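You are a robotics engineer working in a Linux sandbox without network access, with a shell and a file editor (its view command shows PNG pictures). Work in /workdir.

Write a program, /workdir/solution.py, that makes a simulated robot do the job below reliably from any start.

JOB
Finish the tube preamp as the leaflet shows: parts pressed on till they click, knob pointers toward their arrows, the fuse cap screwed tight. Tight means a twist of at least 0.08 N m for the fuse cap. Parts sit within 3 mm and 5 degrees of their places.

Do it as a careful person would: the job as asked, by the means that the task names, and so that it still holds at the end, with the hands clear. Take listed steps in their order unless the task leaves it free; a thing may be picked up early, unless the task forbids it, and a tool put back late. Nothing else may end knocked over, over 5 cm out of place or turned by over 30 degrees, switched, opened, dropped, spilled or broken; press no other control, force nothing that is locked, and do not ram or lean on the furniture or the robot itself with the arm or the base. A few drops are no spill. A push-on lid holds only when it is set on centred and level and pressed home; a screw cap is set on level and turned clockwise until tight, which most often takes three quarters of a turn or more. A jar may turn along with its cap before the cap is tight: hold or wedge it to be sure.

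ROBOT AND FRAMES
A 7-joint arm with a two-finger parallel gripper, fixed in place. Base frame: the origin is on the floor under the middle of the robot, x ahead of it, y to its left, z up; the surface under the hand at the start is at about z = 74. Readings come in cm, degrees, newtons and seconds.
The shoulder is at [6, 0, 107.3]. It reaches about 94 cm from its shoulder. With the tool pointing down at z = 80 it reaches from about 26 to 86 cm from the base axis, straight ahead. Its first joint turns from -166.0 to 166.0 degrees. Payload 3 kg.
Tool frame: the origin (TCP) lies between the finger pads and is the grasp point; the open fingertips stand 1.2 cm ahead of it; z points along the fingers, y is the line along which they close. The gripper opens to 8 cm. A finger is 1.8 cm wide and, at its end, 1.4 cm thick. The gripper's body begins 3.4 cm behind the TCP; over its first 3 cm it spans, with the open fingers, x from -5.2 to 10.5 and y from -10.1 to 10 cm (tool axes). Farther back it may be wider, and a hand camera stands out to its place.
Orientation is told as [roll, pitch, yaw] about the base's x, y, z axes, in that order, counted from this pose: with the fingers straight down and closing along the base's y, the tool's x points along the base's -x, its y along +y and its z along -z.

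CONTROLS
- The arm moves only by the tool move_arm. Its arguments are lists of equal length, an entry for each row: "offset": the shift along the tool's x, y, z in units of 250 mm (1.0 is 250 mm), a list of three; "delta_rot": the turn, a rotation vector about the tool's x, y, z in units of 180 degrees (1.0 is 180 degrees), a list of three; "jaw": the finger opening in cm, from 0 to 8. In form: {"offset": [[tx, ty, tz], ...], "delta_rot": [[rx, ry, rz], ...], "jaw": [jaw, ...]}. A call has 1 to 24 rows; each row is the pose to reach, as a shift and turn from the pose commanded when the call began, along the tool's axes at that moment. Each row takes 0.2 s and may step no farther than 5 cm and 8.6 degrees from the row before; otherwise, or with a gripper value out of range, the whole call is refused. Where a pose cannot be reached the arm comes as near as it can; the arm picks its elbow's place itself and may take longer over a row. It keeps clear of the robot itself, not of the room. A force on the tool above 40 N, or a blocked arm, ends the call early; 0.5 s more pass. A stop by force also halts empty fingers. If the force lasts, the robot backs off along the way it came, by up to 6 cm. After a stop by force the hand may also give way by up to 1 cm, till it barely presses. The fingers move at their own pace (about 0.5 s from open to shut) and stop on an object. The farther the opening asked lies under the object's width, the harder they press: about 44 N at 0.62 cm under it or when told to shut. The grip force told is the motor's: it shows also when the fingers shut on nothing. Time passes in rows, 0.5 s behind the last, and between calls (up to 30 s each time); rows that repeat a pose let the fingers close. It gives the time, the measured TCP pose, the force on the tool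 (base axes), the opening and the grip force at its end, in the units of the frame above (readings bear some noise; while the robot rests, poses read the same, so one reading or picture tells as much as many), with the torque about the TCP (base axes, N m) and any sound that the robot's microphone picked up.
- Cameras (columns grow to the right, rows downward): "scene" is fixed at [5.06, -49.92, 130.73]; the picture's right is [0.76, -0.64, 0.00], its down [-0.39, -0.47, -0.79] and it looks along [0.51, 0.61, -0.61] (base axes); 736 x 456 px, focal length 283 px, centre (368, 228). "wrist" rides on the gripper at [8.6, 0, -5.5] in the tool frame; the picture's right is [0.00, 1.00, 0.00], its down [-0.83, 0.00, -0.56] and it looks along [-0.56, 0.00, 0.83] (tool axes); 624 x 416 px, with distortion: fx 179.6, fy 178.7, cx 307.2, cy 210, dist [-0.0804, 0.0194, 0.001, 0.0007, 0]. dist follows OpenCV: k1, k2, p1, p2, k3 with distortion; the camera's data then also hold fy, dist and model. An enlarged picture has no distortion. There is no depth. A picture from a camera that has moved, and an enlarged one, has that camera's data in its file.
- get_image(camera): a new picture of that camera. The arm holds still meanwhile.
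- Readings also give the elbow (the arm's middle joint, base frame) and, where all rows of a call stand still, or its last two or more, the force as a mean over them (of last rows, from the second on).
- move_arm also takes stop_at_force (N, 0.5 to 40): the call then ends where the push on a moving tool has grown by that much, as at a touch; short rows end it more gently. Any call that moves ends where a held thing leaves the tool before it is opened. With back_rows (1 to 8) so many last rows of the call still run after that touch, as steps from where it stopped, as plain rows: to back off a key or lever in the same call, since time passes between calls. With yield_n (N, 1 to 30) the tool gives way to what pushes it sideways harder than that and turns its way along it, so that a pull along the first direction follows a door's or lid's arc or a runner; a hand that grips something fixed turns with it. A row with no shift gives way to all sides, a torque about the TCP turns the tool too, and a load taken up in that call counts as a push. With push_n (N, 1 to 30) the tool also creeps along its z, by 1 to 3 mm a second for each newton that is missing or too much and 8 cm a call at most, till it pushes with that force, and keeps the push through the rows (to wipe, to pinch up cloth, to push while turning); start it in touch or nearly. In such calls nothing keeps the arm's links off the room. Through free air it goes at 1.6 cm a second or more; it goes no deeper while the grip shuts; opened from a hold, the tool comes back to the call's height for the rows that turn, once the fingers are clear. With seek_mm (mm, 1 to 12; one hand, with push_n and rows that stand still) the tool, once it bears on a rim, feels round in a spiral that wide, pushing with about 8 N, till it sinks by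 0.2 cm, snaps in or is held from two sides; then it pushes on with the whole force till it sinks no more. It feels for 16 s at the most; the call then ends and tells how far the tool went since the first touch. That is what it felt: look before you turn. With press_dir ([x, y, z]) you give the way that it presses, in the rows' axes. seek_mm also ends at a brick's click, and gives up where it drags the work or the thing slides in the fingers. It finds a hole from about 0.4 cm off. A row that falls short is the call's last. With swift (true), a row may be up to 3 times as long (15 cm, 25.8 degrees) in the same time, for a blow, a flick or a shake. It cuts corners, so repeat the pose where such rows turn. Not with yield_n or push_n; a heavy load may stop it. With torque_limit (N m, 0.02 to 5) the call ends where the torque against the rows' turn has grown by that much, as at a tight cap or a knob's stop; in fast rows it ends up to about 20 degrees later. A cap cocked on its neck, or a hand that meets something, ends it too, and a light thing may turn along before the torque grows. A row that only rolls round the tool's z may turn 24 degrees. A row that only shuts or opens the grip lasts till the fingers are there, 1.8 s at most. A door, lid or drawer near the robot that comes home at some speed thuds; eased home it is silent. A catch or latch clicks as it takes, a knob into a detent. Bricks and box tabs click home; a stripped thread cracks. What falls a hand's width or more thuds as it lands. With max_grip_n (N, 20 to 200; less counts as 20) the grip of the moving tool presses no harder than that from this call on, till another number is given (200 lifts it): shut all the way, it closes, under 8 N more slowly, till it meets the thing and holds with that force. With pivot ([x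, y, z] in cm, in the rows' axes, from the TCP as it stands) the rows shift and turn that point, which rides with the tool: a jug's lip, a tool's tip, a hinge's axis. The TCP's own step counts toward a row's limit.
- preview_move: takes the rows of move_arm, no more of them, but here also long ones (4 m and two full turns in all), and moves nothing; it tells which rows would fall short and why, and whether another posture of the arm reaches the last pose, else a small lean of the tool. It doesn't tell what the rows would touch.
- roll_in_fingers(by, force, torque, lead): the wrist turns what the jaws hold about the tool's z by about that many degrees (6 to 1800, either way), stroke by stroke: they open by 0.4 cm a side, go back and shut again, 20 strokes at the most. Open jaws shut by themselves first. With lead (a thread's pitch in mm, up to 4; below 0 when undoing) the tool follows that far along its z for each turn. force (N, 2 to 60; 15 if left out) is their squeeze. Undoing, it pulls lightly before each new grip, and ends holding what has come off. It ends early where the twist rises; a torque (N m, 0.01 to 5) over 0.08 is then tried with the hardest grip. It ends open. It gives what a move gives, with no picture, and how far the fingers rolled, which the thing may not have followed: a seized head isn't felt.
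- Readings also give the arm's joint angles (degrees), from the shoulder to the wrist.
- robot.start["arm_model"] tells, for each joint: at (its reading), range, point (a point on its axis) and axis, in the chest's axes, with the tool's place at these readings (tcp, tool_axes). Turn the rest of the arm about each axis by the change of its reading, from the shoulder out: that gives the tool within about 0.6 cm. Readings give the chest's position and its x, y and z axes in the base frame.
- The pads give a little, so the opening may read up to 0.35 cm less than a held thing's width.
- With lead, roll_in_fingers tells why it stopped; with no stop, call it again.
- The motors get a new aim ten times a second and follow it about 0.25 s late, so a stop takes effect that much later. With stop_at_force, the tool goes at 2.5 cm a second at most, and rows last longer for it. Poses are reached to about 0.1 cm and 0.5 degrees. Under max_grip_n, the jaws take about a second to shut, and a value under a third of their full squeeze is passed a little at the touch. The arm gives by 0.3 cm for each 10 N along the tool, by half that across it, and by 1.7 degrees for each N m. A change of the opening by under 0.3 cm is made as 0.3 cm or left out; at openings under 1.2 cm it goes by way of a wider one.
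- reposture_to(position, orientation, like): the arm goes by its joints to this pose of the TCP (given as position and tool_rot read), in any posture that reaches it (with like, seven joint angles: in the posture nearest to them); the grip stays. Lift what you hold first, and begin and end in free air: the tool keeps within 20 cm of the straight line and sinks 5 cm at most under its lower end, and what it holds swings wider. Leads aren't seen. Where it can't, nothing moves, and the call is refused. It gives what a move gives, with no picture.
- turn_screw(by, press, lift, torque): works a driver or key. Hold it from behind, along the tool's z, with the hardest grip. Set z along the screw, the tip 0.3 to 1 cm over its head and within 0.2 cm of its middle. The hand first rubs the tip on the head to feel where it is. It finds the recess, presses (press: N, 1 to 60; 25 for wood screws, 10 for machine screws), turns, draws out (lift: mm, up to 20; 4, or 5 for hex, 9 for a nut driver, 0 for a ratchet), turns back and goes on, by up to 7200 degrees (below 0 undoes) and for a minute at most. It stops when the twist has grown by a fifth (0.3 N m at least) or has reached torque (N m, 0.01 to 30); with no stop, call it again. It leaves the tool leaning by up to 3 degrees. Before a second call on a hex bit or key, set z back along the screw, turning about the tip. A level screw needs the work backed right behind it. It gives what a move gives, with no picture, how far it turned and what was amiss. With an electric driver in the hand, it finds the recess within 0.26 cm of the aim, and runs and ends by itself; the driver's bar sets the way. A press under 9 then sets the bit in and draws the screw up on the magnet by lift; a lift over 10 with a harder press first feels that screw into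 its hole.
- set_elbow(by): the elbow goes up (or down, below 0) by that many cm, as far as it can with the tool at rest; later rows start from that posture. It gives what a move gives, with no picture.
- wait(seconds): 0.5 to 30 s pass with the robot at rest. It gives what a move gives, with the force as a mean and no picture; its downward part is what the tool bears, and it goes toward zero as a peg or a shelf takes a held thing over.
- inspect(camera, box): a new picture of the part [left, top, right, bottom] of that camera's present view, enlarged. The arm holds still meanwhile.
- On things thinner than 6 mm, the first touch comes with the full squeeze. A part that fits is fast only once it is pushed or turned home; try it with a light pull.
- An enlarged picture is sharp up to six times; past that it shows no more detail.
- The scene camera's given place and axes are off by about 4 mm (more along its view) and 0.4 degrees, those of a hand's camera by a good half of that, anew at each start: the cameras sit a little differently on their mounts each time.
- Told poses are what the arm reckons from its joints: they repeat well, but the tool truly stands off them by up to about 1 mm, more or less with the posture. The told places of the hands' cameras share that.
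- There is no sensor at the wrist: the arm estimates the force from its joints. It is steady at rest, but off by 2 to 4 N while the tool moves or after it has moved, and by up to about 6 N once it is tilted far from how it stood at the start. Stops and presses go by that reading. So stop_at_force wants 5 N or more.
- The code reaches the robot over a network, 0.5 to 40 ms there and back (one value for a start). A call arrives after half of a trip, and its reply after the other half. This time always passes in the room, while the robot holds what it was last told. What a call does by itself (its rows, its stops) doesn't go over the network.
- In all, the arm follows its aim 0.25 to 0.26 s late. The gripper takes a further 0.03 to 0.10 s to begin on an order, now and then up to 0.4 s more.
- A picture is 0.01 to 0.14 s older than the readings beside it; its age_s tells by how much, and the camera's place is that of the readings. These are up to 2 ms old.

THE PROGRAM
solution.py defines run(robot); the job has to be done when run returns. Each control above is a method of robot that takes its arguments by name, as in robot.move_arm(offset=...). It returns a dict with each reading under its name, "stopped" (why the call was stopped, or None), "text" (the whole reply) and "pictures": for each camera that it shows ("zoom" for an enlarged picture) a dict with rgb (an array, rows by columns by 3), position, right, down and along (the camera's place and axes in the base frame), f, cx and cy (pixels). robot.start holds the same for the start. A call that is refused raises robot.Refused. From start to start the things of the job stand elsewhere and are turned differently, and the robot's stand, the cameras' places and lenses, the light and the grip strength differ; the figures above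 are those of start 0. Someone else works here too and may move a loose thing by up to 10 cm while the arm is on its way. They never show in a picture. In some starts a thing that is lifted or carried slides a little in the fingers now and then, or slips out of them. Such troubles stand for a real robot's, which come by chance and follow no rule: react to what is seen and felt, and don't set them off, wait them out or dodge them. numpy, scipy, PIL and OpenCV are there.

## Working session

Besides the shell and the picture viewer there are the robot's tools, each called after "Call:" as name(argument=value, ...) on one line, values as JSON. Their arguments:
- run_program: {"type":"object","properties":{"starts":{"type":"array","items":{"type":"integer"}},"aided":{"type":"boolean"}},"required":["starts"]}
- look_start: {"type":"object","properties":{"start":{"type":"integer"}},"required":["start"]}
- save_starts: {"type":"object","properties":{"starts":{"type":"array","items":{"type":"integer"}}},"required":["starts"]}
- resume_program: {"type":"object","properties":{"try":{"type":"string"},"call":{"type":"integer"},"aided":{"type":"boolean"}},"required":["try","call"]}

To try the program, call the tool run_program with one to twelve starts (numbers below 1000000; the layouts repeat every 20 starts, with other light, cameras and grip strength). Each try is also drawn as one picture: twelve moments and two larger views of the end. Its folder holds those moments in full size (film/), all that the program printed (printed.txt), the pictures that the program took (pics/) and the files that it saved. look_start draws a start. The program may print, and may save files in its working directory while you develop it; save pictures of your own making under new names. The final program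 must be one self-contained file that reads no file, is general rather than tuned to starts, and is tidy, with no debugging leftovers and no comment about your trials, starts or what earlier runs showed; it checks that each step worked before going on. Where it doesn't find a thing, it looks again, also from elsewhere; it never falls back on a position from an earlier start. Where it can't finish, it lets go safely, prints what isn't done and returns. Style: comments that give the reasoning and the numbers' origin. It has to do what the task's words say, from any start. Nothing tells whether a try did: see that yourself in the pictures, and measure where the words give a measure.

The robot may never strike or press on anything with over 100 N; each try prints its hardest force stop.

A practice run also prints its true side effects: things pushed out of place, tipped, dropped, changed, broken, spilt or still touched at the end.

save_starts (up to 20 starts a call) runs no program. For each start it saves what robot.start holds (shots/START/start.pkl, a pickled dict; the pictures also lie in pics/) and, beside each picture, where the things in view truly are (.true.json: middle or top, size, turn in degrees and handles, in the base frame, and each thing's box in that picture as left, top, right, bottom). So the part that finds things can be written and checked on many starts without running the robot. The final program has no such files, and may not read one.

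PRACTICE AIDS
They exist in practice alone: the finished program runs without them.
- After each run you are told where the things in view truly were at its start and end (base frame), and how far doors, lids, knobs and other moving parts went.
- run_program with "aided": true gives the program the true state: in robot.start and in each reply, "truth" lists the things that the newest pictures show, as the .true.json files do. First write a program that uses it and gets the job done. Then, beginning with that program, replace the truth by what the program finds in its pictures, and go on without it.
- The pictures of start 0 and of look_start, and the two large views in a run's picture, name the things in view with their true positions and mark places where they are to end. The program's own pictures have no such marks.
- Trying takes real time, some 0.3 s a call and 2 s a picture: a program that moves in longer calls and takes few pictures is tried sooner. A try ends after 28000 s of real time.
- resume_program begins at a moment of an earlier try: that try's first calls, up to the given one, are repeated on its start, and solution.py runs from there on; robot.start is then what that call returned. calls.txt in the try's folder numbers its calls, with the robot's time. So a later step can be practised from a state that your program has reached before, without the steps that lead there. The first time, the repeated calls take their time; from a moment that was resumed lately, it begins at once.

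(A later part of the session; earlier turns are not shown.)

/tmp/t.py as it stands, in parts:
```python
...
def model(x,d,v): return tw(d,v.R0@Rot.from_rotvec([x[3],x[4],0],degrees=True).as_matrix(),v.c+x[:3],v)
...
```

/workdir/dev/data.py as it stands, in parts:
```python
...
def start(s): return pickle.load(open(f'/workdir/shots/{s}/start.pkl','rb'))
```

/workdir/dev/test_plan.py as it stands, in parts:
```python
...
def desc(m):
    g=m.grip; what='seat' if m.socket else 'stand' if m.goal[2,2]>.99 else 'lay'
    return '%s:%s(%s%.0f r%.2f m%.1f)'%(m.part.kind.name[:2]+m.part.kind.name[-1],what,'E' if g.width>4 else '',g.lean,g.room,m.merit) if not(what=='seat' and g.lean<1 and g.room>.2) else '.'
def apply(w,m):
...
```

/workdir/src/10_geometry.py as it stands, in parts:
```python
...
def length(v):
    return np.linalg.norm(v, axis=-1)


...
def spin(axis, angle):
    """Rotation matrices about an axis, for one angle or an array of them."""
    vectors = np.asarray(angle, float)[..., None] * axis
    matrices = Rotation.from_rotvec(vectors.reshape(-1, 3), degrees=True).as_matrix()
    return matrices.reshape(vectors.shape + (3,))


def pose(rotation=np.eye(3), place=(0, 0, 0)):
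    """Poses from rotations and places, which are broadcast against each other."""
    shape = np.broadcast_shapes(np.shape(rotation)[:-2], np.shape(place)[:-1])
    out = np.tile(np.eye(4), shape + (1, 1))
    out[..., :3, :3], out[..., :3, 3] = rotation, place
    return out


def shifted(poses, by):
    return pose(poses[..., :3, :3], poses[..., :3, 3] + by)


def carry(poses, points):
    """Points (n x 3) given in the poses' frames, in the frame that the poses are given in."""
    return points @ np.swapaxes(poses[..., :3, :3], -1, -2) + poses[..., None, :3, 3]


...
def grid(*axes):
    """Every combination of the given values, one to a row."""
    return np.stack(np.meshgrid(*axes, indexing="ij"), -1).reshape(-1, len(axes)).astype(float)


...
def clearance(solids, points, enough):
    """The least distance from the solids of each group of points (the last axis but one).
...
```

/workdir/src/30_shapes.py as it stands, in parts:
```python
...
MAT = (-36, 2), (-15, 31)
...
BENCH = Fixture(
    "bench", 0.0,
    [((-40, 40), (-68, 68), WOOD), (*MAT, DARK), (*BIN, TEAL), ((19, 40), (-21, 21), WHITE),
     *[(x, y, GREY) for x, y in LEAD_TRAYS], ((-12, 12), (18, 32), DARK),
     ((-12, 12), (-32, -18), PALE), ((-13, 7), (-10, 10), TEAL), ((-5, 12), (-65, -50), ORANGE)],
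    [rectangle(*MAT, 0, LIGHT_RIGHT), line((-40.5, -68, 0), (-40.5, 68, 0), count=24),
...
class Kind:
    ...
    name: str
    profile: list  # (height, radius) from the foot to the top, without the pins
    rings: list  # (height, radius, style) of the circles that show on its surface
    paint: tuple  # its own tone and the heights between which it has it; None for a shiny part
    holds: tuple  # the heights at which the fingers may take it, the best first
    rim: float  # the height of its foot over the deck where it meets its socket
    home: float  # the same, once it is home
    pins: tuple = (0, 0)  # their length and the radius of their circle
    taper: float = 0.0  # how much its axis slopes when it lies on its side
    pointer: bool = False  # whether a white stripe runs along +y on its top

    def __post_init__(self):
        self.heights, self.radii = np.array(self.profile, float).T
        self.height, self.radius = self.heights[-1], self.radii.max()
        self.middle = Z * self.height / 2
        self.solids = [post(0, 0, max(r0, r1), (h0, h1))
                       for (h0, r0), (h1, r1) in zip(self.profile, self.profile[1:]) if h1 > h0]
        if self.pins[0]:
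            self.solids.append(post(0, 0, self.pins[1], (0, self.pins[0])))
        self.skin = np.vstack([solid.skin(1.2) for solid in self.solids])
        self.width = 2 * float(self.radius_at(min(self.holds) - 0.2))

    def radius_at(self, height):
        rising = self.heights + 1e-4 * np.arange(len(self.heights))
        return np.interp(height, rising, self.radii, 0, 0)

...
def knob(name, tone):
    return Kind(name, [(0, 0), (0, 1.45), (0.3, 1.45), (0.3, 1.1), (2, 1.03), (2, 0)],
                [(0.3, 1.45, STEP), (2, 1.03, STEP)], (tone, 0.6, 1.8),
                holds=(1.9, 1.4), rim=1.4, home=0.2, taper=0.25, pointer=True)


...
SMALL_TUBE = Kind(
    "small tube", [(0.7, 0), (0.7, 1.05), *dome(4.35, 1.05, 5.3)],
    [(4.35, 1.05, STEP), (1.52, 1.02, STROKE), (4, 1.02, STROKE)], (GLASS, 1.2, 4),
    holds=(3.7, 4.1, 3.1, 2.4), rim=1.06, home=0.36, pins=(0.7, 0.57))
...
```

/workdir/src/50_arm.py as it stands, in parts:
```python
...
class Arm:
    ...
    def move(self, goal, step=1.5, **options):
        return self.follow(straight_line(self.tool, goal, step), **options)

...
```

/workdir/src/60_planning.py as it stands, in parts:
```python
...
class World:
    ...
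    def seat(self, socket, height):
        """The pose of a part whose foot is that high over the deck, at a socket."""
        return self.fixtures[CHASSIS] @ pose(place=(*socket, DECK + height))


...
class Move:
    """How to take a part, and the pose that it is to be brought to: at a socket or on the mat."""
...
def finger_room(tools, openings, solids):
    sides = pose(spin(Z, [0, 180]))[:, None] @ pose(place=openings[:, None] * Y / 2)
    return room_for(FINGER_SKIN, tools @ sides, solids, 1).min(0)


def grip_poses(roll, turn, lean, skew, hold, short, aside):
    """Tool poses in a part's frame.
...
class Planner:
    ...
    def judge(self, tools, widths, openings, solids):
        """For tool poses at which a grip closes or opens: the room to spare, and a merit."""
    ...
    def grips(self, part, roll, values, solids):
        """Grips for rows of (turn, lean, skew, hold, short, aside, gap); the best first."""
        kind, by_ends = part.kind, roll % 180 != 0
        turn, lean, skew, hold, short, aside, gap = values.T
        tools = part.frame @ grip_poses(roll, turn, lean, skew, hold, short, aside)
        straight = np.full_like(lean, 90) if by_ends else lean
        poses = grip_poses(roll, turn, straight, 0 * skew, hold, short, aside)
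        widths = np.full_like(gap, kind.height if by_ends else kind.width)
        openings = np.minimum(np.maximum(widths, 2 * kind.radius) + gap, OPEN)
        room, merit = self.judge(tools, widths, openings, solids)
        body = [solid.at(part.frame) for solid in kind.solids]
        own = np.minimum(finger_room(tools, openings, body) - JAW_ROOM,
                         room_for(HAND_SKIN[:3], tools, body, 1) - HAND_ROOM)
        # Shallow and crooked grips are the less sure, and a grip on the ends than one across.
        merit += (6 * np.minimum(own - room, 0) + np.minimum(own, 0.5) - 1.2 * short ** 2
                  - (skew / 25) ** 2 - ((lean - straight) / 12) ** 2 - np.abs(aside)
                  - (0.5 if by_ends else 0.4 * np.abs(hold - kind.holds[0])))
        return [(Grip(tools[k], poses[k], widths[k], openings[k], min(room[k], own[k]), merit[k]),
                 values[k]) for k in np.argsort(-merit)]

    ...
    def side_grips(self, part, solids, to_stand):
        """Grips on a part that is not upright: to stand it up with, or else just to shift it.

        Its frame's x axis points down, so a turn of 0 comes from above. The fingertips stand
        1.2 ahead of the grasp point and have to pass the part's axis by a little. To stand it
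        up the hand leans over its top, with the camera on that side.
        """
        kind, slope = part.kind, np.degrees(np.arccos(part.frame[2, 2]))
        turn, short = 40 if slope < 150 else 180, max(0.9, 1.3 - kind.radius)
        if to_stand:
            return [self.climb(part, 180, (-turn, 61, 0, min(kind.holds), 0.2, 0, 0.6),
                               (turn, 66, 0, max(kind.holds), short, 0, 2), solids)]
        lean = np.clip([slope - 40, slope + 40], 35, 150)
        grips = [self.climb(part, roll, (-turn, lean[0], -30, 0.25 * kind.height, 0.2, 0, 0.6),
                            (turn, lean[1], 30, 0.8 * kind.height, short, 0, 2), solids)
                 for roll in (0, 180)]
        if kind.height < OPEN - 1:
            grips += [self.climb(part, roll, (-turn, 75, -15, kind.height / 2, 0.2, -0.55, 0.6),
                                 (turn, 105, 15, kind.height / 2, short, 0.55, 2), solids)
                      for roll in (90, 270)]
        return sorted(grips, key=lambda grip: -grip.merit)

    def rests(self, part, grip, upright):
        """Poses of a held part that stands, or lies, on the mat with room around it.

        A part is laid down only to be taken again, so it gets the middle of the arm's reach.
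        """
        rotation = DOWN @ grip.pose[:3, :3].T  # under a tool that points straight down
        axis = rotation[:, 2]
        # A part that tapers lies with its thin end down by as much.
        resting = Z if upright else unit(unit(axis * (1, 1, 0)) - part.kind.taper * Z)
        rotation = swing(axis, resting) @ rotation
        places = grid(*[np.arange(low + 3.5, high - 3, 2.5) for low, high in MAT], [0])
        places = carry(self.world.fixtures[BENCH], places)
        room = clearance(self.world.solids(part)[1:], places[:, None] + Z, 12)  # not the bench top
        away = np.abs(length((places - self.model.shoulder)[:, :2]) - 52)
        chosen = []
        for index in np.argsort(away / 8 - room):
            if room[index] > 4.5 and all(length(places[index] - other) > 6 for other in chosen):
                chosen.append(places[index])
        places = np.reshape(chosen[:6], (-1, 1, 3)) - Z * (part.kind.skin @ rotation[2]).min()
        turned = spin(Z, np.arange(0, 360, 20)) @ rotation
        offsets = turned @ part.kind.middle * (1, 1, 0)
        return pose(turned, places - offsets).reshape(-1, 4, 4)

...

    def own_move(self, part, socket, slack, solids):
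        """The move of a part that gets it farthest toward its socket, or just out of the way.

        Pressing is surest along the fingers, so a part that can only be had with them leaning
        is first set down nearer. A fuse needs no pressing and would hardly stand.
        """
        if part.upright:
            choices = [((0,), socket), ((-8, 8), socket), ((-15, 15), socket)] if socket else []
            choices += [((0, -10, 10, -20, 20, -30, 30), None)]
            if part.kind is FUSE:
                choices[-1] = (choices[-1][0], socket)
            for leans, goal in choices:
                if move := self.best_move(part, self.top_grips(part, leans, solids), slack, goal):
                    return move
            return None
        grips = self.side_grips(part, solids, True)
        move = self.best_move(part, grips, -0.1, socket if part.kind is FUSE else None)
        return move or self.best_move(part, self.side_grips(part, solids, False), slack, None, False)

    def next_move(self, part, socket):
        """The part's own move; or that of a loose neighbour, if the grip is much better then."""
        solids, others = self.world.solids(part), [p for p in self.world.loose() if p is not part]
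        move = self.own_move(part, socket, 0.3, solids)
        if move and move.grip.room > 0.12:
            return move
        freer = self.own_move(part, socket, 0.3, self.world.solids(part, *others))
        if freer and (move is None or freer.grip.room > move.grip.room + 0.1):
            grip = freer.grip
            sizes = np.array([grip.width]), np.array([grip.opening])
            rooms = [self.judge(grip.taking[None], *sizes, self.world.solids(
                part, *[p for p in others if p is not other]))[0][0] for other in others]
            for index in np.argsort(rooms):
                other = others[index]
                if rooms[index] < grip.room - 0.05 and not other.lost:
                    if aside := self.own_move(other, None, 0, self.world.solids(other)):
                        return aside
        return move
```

```bash
cd /workdir && python3 - <<'EOF'
f='/workdir/src/60_planning.py'; s=open(f).read()
a=s.index('    def rests(self'); b=s.index('    def own_move(self')
s=s[:a]+'''    def rests(self, part, upright):
        """Poses of a part that stands, or lies, on the mat with room around it."""
        places = grid(*[np.arange(low + 3.5, high - 3, 2.5) for low, high in MAT], [0])
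        places = carry(self.world.fixtures[BENCH], places)
        room = clearance(self.world.solids(part)[1:], places[:, None] + Z, 12)  # not the bench top
        away = np.abs(length((places - self.model.shoulder)[:, :2]) - 52)  # the best of the reach
        chosen = []
        for index in np.argsort(away / 8 - room):
            if room[index] > 4.5 and all(length(places[index] - other) > 5 for other in chosen):
                chosen.append(places[index])
        rotation = spin(Y, 0 if upright else 90 + part.kind.taper)
        turned = spin(Z, np.arange(0, 360, 20)) @ rotation
        offsets = turned @ part.kind.middle * (1, 1, 0) + Z * (part.kind.skin @ rotation[2]).min()
        return pose(turned, np.reshape(chosen[:8], (-1, 1, 3)) - offsets).reshape(-1, 4, 4)

    def seats(self, part, socket):
        """Poses of a part at home in a socket; a knob's pointer has to face the back."""
        turns = spin(Z, [0] if part.kind.pointer else np.arange(0, 360, 10))
        return self.world.seat(socket, part.kind.home) @ pose(turns)

    def best_move(self, part, grips, slack, socket=None, upright=True):
        """The best pair of one of the grips and a goal for it, or None."""
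        kind, solids = part.kind, self.world.solids(part)
        grips = [grip for grip in grips if grip.room >= -slack]
        goals = self.seats(part, socket) if socket else self.rests(part, upright)
        if not grips or len(goals) == 0:
            return None
        sequel = 0
        if not upright:  # it is laid down so as to be stood up next, even if it rolls a little
            stand = grip_poses(180, *np.array([[0, 65, 0, kind.holds[0], kind.short - 0.2, 0]]).T)
            sequel = np.min([self.judge(shifted(goals @ stand, aside * goals[:, :3, 1]),
                                        kind.width, kind.width + 2, solids)[1]
                             for aside in (-1.5, 1.5)], 0)
        moves, tried = [], set()
        for grip in grips:
            key = (np.round(grip.pose, 3) + 0.0).tobytes(), grip.opening
            if key not in tried and len(moves) < 8:
                tried.add(key)
                room, merit = self.judge(goals @ grip.pose, grip.width, grip.opening, solids)
                best = np.where(room >= -slack, merit + 2 * sequel, -np.inf).argmax()
                if room[best] >= -slack:
                    moves.append(Move(part, grip, goals[best], socket, grip.merit + merit[best]))
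        return max(moves, key=lambda move: move.merit, default=None)

'''+s[b:]
s=s.replace('''        poses = grip_poses(roll, turn, straight, 0 * skew, hold, short, aside)
''','''        # But for the pointer of a standing knob, a part is alike all round its axis.
        poses = grip_poses(roll, turn * (kind.pointer and part.upright), straight, 0 * skew,
                           hold, short, aside)
''')
s=s.replace('''    sides = pose(spin(Z, [0, 180]))[:, None] @ pose(place=openings[:, None] * Y / 2)''','''    sides = pose(spin(Z, [0, 180]))[:, None] @ pose(place=np.reshape(openings, (-1, 1)) * Y / 2)''')
s=s.replace('''        turn, short = 40 if slope < 150 else 180, max(0.9, 1.3 - kind.radius)
''','''        turn, short = 40 if slope < 150 else 180, kind.short
''')
s=s.replace('''        Its frame's x axis points down, so a turn of 0 comes from above. The fingertips stand
        1.2 ahead of the grasp point and have to pass the part's axis by a little. To stand it
        up the hand leans over its top, with the camera on that side.
''','''        Its frame's x axis points down, so a turn of 0 comes from above. To stand it up, the
        hand leans over its top with the camera on that side: with less lean than 61 the camera
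        meets the bench now, and with more than 66 the hand does afterward.
''')
s=s.replace('''            sizes = np.array([grip.width]), np.array([grip.opening])
            rooms = [self.judge(grip.taking[None], *sizes, self.world.solids(
''','''            rooms = [self.judge(grip.taking[None], grip.width, grip.opening, self.world.solids(
''')
open(f,'w').write(s)
f='/workdir/src/30_shapes.py'; s=open(f).read()
s=s.replace('''        self.width = 2 * float(self.radius_at(min(self.holds) - 0.2))
''','''        self.width = 2 * float(self.radius_at(min(self.holds) - 0.2))
        # The fingertips stand 1.2 ahead of the grasp point, and have to pass a lying part's axis
        # by a little: this is how far the grasp point may stay short of it.
        self.short = max(0.9, 1.3 - self.radius)
''')
s=s.replace("taper: float = 0.0  # how much its axis slopes when it lies on its side","taper: float = 0.0  # the angle by which its top dips when it lies on its side").replace("taper=0.25","taper=14")
open(f,'w').write(s)
f='/workdir/dev/test_plan.py'; s=open(f).read()
s=s.replace("""    return '%s:%s(%s%.0f r%.2f m%.1f)'%(m.part.kind.name[:2]+m.part.kind.name[-1],what,'E' if g.width>4 else '',g.lean,g.room,m.merit) if""","""    return '%s%s%s%s'%('' if m.part.kind is SMALL_TUBE else m.part.kind.name[:2]+':',what,'E' if g.width>4 else '%.0f'%g.lean if g.lean<45 else '','(%.2f)'%g.room if g.room<.2 else '') if""")
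open(f,'w').write(s)
EOF
export OMP_NUM_THREADS=1; time timeout 570 python3 dev/test_plan.py
```

```text
1 24s stand layE stand sh:stand10 layE lay lay stand . . . . . . . . . . . .
25 28s lay(0.11) stand sh:stand0 sh:stand10 layE stand layE(-0.02) stand . . . . . . . sh:seat15 . . . .
27 7s layE stand lay stand . . . . . . . . . . . .
28 17s layE stand lay stand sh:stand0 layE stand . la:seat8 . . . . . . . . . .
20 11s lay stand lay stand layE stand . . . . seat0(0.14) . . . . . . .
22 7s layE stand layE stand stand . . . . . . . . . . . .
23 11s lay stand sh:stand0 layE stand . . . . . . . . . . . .
24 13s layE stand layE stand layE stand . . . . . . . . . . . .
26 14s layE stand layE stand sh:stand0 layE stand . . . . . . . . . . . .
29 10s layE stand layE stand layE stand . . . . . . . . . . . .
30 17s lay stand layE stand sh:stand10 layE(-0.06) stand . . . . . . . . . . . .
31 27s sh:stand0 layE(0.12) stand sh:stand10 lay stand lay lay stand . . . . . . . . . . . .
32 20s layE stand lay stand sh:stand10 layE stand . . . . . . . . . . . .
33 15s layE stand lay stand sh:stand0 lay stand . . . . . . . . . . . .
35 27s layE stand layE stand layE stand . la:seat8 seat8 . . sh:seat8 sh:seat8 sh:stand30 . . . ga:seat15 .
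36 12s lay stand layE stand layE(0.03) stand . . seat0(0.14) . . . . . . . . .
37 18s layE stand sh:stand0 sh:stand0 layE stand layE stand . . . . . . . . . . . .
38 23s layE stand sh:stand0 layE(0.11) stand layE stand . . . . . . . . . . . .
real	2m36.908s
user	4m54.697s
sys	0m3.997s
```

```bash
cd /workdir
cat dev/exp2.py; ls runs; sed -n 1,40p runs/011_start*/printed.txt | cut -c1-420 | head -30
```

```text
def brief(tag, r):
    extra=[l for l in r['text'].split('\n') if l.split(':')[0] not in ('time_s','position','tool_rot','force','ft_torque','gripper_width','grip_force','joint angles','elbow','chest position','chest axes',"joints allow a turn about the tool's z of")]
    print(' ',tag,r.get('time_s'),r.get('position'),'F',r.get('force'),'Tz',r.get('ft_torque',[0,0,0])[2],'w',r.get('gripper_width'),r.get('grip_force'),r['stopped'] or '',extra or '')
def dome(h,r,top): return [(h+(top-h)*np.sin(a),r*np.cos(a)) for a in np.radians([0,25,50,75])]+[(top,0)]
PARTS={'plug-in transformer':([(1.2,0),(1.2,1.6),(1.9,1.6),(1.9,1.71),(6.0,1.71),(6.25,1.58),(6.4,1.25),(6.4,0)],[]),
'large tube':([(1.2,0),(1.2,1.59),(3.05,1.59),(3.05,1.49)]+dome(7.05,1.49,8.45),[(3.05,1.49,0),(7.05,1.49,0)]),
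'gain knob':([(0,0),(0,1.45),(.3,1.45),(.3,1.1),(1.95,1.03),(1.95,0)],[(.3,1.45,0),(1.95,1.03,0)]),
'fuse cap':([(0,0),(0,1.11),(3.15,1.11),(3.15,0)],[(3.15,1.11,0)]),
'fuse':([(1.4,0),(1.4,.3),(3.2,.3),(3.2,0)],[(3.2,.3,0),(2.58,.3,0)]),
'small tube':([(.7,0),(.7,1.05)]+dome(4.35,1.05,5.3),[(4.35,1.05,0)]),
'tube shield':([(0,0),(0,1.32),(5.55,1.32),(5.8,.915),(5.8,0)],[(5.55,1.32,1),(5.8,.915,-1),(1.4,1.34,2),(4.7,1.34,2)])}
def chassis_shape():
    z=78.8; c=[]
    for x in (-10,-4,2): c+=[ring([x,0,z+1.06],1.14,1),ring([x,0,z+1.06],.64,-1)]
    for x in (-7,0): c+=[ring([x,5.3,z+1.35],1.565,0),ring([x,5.3,z+1.35],.99,-1)]
    c+=[ring([9.5,-4,z+1.8],.67,1),ring([9.5,-4,z+1.8],.32,-1,16)]
    for x in (-8.5,-.5):
        for a in np.radians(np.linspace(-135,135,13)):
            u=np.array([np.sin(a),np.cos(a),0]); c.append(line([x,-5,z]+1.68*u,[x,-5,z]+1.88*u,2,2))
    return np.vstack(c)
class B(A):
    def zoomv(s,P,half):
        v = CAMR @ (s.R.T @ (np.array(P)-s.p) - CAM)
        x, y = v[:2]/v[2]; r2 = x*x+y*y; k = 1 - 0.0804*r2 + 0.0194*r2*r2
        u, w = 307.2 + 179.6*x*k, 210 + 178.7*y*k
        h = min(max(179.6 * half / v[2], 34.7),200)
        u=np.clip(u,1.5*h,624-1.5*h); w=np.clip(w,h,416-h)
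        r=s.r.inspect(camera='wrist', box=[int(u - 1.5*h), int(w - h), int(u + 1.5*h), int(w + h)]); s.truth=r.get('truth')
        return View(r['pictures']['zoom'],s.mount)
    def rel(s,tag,d,n=1,rot=0,hold=0,**kw):
        off=[list(s.R.T@np.array(d,float)*(i+1)/n/25) for i in range(n)]; w=[[0,0,rot*(i+1)/n/180] for i in range(n)]
        s.take(s.r.move_arm(offset=off+off[-1:]*hold,delta_rot=w+w[-1:]*hold,jaw=[s.jaw]*(n+hold),**kw))
        if tag: brief(tag,s.rep)
    def to(s,p,R=None,tag=None,**kw):
        R=s.R if R is None else R; d=s.R.T@(p-s.p); w=Rot.from_matrix(s.R.T@R).as_rotvec(degrees=True); n=int(max(np.linalg.norm(d)/2,np.linalg.norm(w)/6))+1
        t=np.r_[np.arange(1,n+1)/n,1,1][:,None]
        s.take(s.r.move_arm(offset=(t*d/25).tolist(),delta_rot=(t*w/180).tolist(),jaw=[s.jaw]*len(t),**kw))
        if tag: brief(tag,s.rep); print('     err',(s.p-p).round(2))
def run(robot):
    np.set_printoptions(precision=2,suppress=True)
    a=B(robot); a.mount=np.zeros(6); T=robot.start['truth']
    get=lambda n:[t for t in T if t['name']==n]
    ch=get('preamp chassis')[0]; c=np.array(ch['centre']); b=a.k.bearing(c); V=[]
    a.travel(np.r_[a.p[:2],100],a.R)
    for yaw in (0,80,-90,0):
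        R=spin(UP,b+yaw)@DOWN
        a.travel(np.r_[c[:2],94]-R[:,0]*2 if len(V)<3 else np.r_[c[:2],90]+R[:,0]*9,R); a.rel(None,[0,0,0],2); V.append(a.zoomv(c,11))
    S=chassis_shape()
    x,sc,rms=fit(V,lambda x,v:moved(S,spin(UP,x[2]),[x[0],x[1],0]),np.r_[c[:2],ch['yaw'],np.zeros(6)],[1,1,2,.12,.12,.3,.15,.15,.15],[.3,.3,.2,.2,.1,.1,.05,.03],lambda x:x[3:9])
    print('chassis',x,sc,rms); a.mount[:]=x[3:9]; CR=spin(UP,x[2]); C0=np.r_[x[:2],0]
    fuse=np.array(get('fuse cap')[0]['centre'])+spin(UP,get('fuse cap')[0]['yaw']+90)@[-7.5,0,0]
    jobs=[('plug-in transformer',None,74.8,5.4,3.4,(-7,5.3),80.15,40,0),('large tube',None,74.8,6.3,3.0,(0,5.3),80.15,-60,.25),
      ('small tube',[t for t in get('small tube') if t['tilt']==0][0]['centre'],75.2,3.9,2.1,(-4,0),79.86,50,.25),
      ('fuse',fuse,74.5,3.3,.6,(9.5,-4),80.6,0,0),('fuse cap',None,74.5,2.8,2.2,(9.5,-4),82.2,0,0),('gain knob',None,74.5,2.0,2.1,(-8.5,-5),80.6,20,0)]
    for name,P,z0,hg,w,seat,ztop,dyaw,miss in jobs:
        print(name); P=np.r_[(P if P is not None else get(name)[0]['centre'])[:2],z0]
        R=spin(UP,get('fuse cap')[0]['yaw']+90)@DOWN
        a.jaw=w+2; a.travel(np.r_[a.p[:2],95],a.R); a.travel(np.r_[P[:2],95],R); a.to(P+UP*(hg+7),R)
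        v=a.zoomv(P+UP*hg*.6,12)
        if name in('fuse cap','gain knob'):
            Q=[t['centre'] for t in a.truth if t['name']==name][0]; print('  moved',np.subtract(Q[:2],P[:2])); P[:2]=Q[:2]; a.to(P+UP*(hg+7),R)
        v=a.zoomv(P+UP*hg*.6,4); LEN.clear()
        d,sc,rms=fit([v],lambda x,v:sor_world(*PARTS[name],np.eye(3),P+x,v),np.zeros(3),[.3,.3,.03],[.2,.15,.1,.07,.05,.03]); print('  fit',d,sc,rms); P=P+d
        a.to(P+UP*hg,R); a.jaw=0; a.rel('grip',[0,0,0],2,max_grip_n=50); off=a.R.T@(P-a.p)
        a.to(np.r_[a.p[:2],95],R)
        G=C0+CR@np.r_[seat,ztop]+[0,miss,0]; R=spin(UP,x[2]+90+dyaw)@DOWN
        a.travel(np.r_[G[:2],95],R); a.to(G+UP*1-R@off,R); a.to(G+UP*.3-R@off,R); a.zoomv(G,3)
        def foot(): print('   foot',(a.p+a.R@off)-G*[1,1,0],a.rep['tool_rot'])
        if name=='fuse':
            a.rel('touch',[0,0,-4],10,stop_at_force=6); foot()
        elif name=='fuse cap':
            a.rel('push',[0,0,0],15,push_n=6); foot(); a.zoomv(G,3)
            for i in range(3):
                a.take(robot.roll_in_fingers(by=400,force=20,torque=0.12,lead=1.0)); brief('roll',a.rep); foot(); a.zoomv(G,3); print([t for t in a.truth if t['name']==name])
                if 'twist' in a.rep['text'] or 'tight' in a.rep['text']: break
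        else:
            if miss: a.rel('seek',[0,0,0],5,push_n=10,seek_mm=4); foot()
            for F in (8,14,18,22,26,30):
                a.rel(f'push{F}',[0,0,0],8,push_n=F); foot()
                if 'snap' in a.rep['text']: break
            else:
                for i in range(3):
                    a.rel('more',[0,0,-.4*(i+1)],4,hold=3); foot()
                    if 'snap' in a.rep['text']: break
        a.jaw=w+1; a.rel('open',[0,0,0],3); a.to(a.p+UP*7); a.zoomv(G+UP*2,5)
        print('  truth',[(t['centre'],t['yaw'],t['tilt'],t['foot_top_z']) for t in a.truth if t['name']==name and np.linalg.norm(np.array(t['centre'][:2])-G[:2])<3],G)
002_start4
003_start2
004_start2
005_start3
006_start3
007_start0
007_start1
008_start10
008_start11
008_start12
008_start13
008_start2
008_start3
008_start4
008_start5
008_start6
008_start7
008_start8
008_start9
009_start14
009_start15
009_start16
009_start17
009_start18
009_start19
010_start3
011_start3
012_start3
013_start3
014_start3
015_start3
016_start3
017_start3
018_start1
019_start20
019_start21
019_start22
019_start23
019_start24
019_start25
019_start26
019_start27
019_start28
019_start29
020_start20
020_start22
021_start23
021_start24
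021_start26
021_start29
021_start30
021_start31
021_start32
021_start33
021_start35
021_start36
021_start37
021_start38
chassis [ 55.68   9.71 -95.3   -0.09  -0.02  -0.12   0.2   -0.07  -0.19] 0.7874885237909808 0.4012329544448707
plug-in transformer
  fit [-0.07  0.04  0.02] 0.7383079724602101 0.6461477527127143
  grip 29.4 [71.77, -13.27, 80.24] F [-2.2, 0.9, 1.4] Tz 0.19 w 3.38 36.9  ['mean force: [-1.89, 0.85, 1.51]']
  push8 39.4 [61.72, 16.17, 85.56] F [-1.7, 0.6, 6.8] Tz 0.1 w 3.38 36.8  ['mean force: [-1.92, 0.29, 5.97]']
   foot [ 0.09 -0.03 80.14] [-0.1, -0.1, 34.8]
  push14 41.5 [61.72, 16.18, 85.56] F [-3.9, 0.1, 13.1] Tz 0.09 w 3.38 37.3  ['mean force: [-3.67, 0.16, 12.37]']
   foot [ 0.09 -0.03 80.14] [-0.2, -0.1, 34.8]
  push18 43.7 [61.73, 16.18, 85.56] F [-5.5, -0.5, 17.3] Tz 0.07 w 3.38 36.9  ['mean force: [-5.26, -0.35, 16.77]']
   foot [ 0.1  -0.03 80.14] [-0.2, -0.1, 34.8]
  push22 45.8 [61.74, 16.18, 85.56] F [-6.4, -0.6, 19.6] Tz 0.09 w 3.38 37.1  ['mean force: [-6.61, -0.84, 20.37]']
   foot [ 0.11 -0.03 80.14] [-0.2, -0.1, 34.9]
  push26 48.0 [61.76, 16.18, 85.56] F [-7.9, -1.2, 23.6] Tz 0.1 w 3.38 36.6  ['mean force: [-8.01, -1.3, 24.51]']
   foot [ 0.13 -0.02 80.14] [-0.1, -0.1, 34.9]
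  push30 50.1 [61.79, 16.26, 85.57] F [-4.7, -1.4, 26.1] Tz 0.1 w 3.38 37.1  ['mean force: [-8.58, -1.6, 28.37]']
   foot [ 0.18  0.07 80.15] [-0.2, -0.4, 34.9]
  more 52.1 [61.86, 16.27, 85.57] F [-8.7, -1.9, 33.8] Tz 0.12 w 3.38 36.9  ['mean force: [-9.17, -1.76, 34.0]']
   foot [ 0.25  0.08 80.15] [-0.2, -0.4, 34.9]
  more 53.2 [61.98, 16.44, 85.45] F [-2.9, 0.7, 4.0] Tz 0.01 w 3.38 36.9 stopped in row 3: the force on the tool passed its limit at 40 N (the readings are from after the stop); the commanded pose is now the measured one ['stops so far: 1, the hardest at 40 N', 'stopped in row 3: the force on the tool passed its limit at 40 N (the readings are from after the stop); the commanded pose is now the measured one']
   foot [ 0.38  0.27 80.03] [-0.1, -0.6, 34.9]
  more 55.1 [62.07, 16.44, 85.46] F [-9.7, -2.3, 27.0] Tz -0.01 w 3.38 36.9  ['mean force: [-9.94, -2.38, 26.98]', 'stops so far: 1, the hardest at 40 N']
   foot [ 0.48  0.27 80.04] [-0.1, -0.7, 34.9]
  open 57.2 [62.05, 16.42, 85.45] F [-0.9, -0.1, 1.0] Tz 0.02 w 4.38 0.1  ['mean force: [-0.86, -0.09, 0.99]', 'stops so far: 1, the hardest at 40 N']
  truth [] [61.61 16.19 80.15]
large tube
  fit [-0.04  0.03 -0.01] 0.6613158556553694 0.822815772116384
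  grip 66.9 [71.56, -19.92, 81.11] F [-0.5, -0.2, 1.3] Tz 0.0 w 2.88 36.7  ['mean force: [-0.56, -0.15, 1.28]', 'stops so far: 1, the hardest at 40 N']
  seek 79.7 [61.04, 9.19, 85.53] F [0.2, -0.8, -1.5] Tz -0.08 w 2.88 37.0 stopped in row 5: it sank and bears again, or is held from two sides; the commanded pose is now the measured one ['mean force: [-1.19, 0.31, 7.23]', 'the tool went since the first touch: [0.01, -0.3, -0.95]', 'stops so far: 1, the hardest at 40 N', 'stopped in row 5: it sank and bears again, or is held from two sides; the commanded pose is now 
   foot [ 0.16 -0.25 79.21] [0.6, -0.2, -65.6]
  push8 81.9 [61.08, 9.22, 85.51] F [-2.1, -0.3, 7.6] Tz -0.08 w 2.88 37.2  ['mean force: [-2.11, -0.6, 7.44]', 'stops so far: 1, the hardest at 40 N']
```

```bash
cd /workdir && python3 - <<'EOF'
import pickle
s=pickle.load(open('shots/0/start.pkl','rb'))
print({k:(v if k not in('pictures','arm_model','truth','text') else '...') for k,v in s.items()})
import json
t=json.load(open('shots/0/pics/000_wrist.true.json')) if __import__('os').path.exists('shots/0/pics/000_wrist.true.json') else None
print(str(t)[:900])
EOF
ls shots/0 shots/0/pics; grep -h "seek\|felt\|sank" -i runs/01[2-7]*/printed.txt | cut -c1-400 | head -8
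```

```text
{'stopped': None, 'text': '...', 'time_s': 0.0, 'position': [47.35, -6.79, 101.15], 'tool_rot': [0.1, -0.1, -0.4], 'force': [0.0, 0.0, 0.0], 'ft_torque': [0.0, 0.0, 0.0], 'gripper_width': 8.0, 'grip_force': 0.2, 'joint angles': [-5.7, -17.8, -3.6, 147.3, -1.2, 50.4, -8.1], 'elbow': [4.11, -0.32, 139.89], 'chest position': [-0.04, -0.01, 107.3], 'chest axes': [[1.0, -0.0004, 0.0], [0.0004, 1.0, 0.0], [0.0, 0.0, 1.0]], 'pictures': '...', 'arm_model': '...'}
{'time_s': 0.0, 'things': [{'name': 'preamp chassis', 'centre': [54.7, 12.7, 78.9], 'size': [27.0, 16.5, 9.8], 'yaw': -78.0, 'tilt': 0, 'foot_top_z': [74.0, 83.8], 'box': [333, 125, 511, 249]}, {'name': 'small tube', 'centre': [66.7, 29.7, 75.9], 'size': [2.1, 2.1, 5.3], 'yaw': -108.0, 'tilt': 117, 'foot_top_z': [73.7, 78.0], 'box': [449, 225, 475, 241]}, {'name': 'small tube', 'centre': [69.3, 51.9, 75.1], 'size': [2.1, 2.1, 5.3], 'yaw': 136.0, 'tilt': 90, 'foot_top_z': [73.6, 76.5], 'box': [528, 230, 544, 245]}, {'name': 'small tube', 'centre': [74.4, 35.0, 75.8], 'size': [2.1, 2.1, 5.3], 'yaw': -29.0, 'tilt': 99, 'foot_top_z': [74.2, 77.5], 'box': [461, 246, 472, 263]}, {'name': 'tube shield', 'centre': [56.5, 34.8, 77.2], 'size': [2.7, 2.7, 5.5], 'yaw': -90.0, 'tilt': 0, 'foot_top_z': [74.5, 80.0], 'box': [495, 188, 537, 212]}, {'name': 'tube shield', 'centre': [63.5, 34.8, 77.2], 's
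shots/0:
pics
start.pkl

shots/0/pics:
000_scene.json
000_scene.png
000_scene.true.json
000_wrist.json
000_wrist.png
000_wrist.true.json
2 [ 0.15 -0.03 -0.1 ] -> [-0.02  0.08 -1.25] [-1.1, 0.7, 0.5] 5.2 stopped in row 3: it sank and bears again, or is h None
2 [ 0.04  0.13 -0.1 ] -> [-0.02  0.   -1.25] [-1.7, 1.5, 1.7] 4.7 stopped in row 3: it sank and bears again, or is h None
2 [-0.07  0.08 -0.09] -> [-0.06  0.06 -1.27] [-0.2, 0.7, 1.6] 5.0 stopped in row 3: it sank and bears again, or is h None
2 [-0.17  0.01 -0.17] -> [-0.03  0.07 -1.28] [-1.5, -0.7, 1.2] 4.0 stopped in row 3: it sank and bears again, or is h None
2 [-0.12 -0.22 -0.05] -> [ 0.    0.05 -1.28] [-1.0, 1.2, -0.5] 3.8 stopped in row 3: it sank and bears again, or is h None
2 [ 0.12 -0.22 -0.07] -> [ 0.02  0.1  -1.28] [-1.1, -0.8, 1.0] 6.0 stopped in row 3: it sank and bears again, or is h None
4 [ 0.25 -0.03 -0.09] -> [ 0.04  0.12 -1.29] [-1.4, -0.9, 0.2] 5.3 stopped in row 3: it sank and bears again, or is h None
4 [-0.07  0.09 -0.13] -> [-0.12 -0.1  -1.27] [-0.1, 0.9, 2.6] 4.5 stopped in row 3: it sank and bears again, or is h None
```

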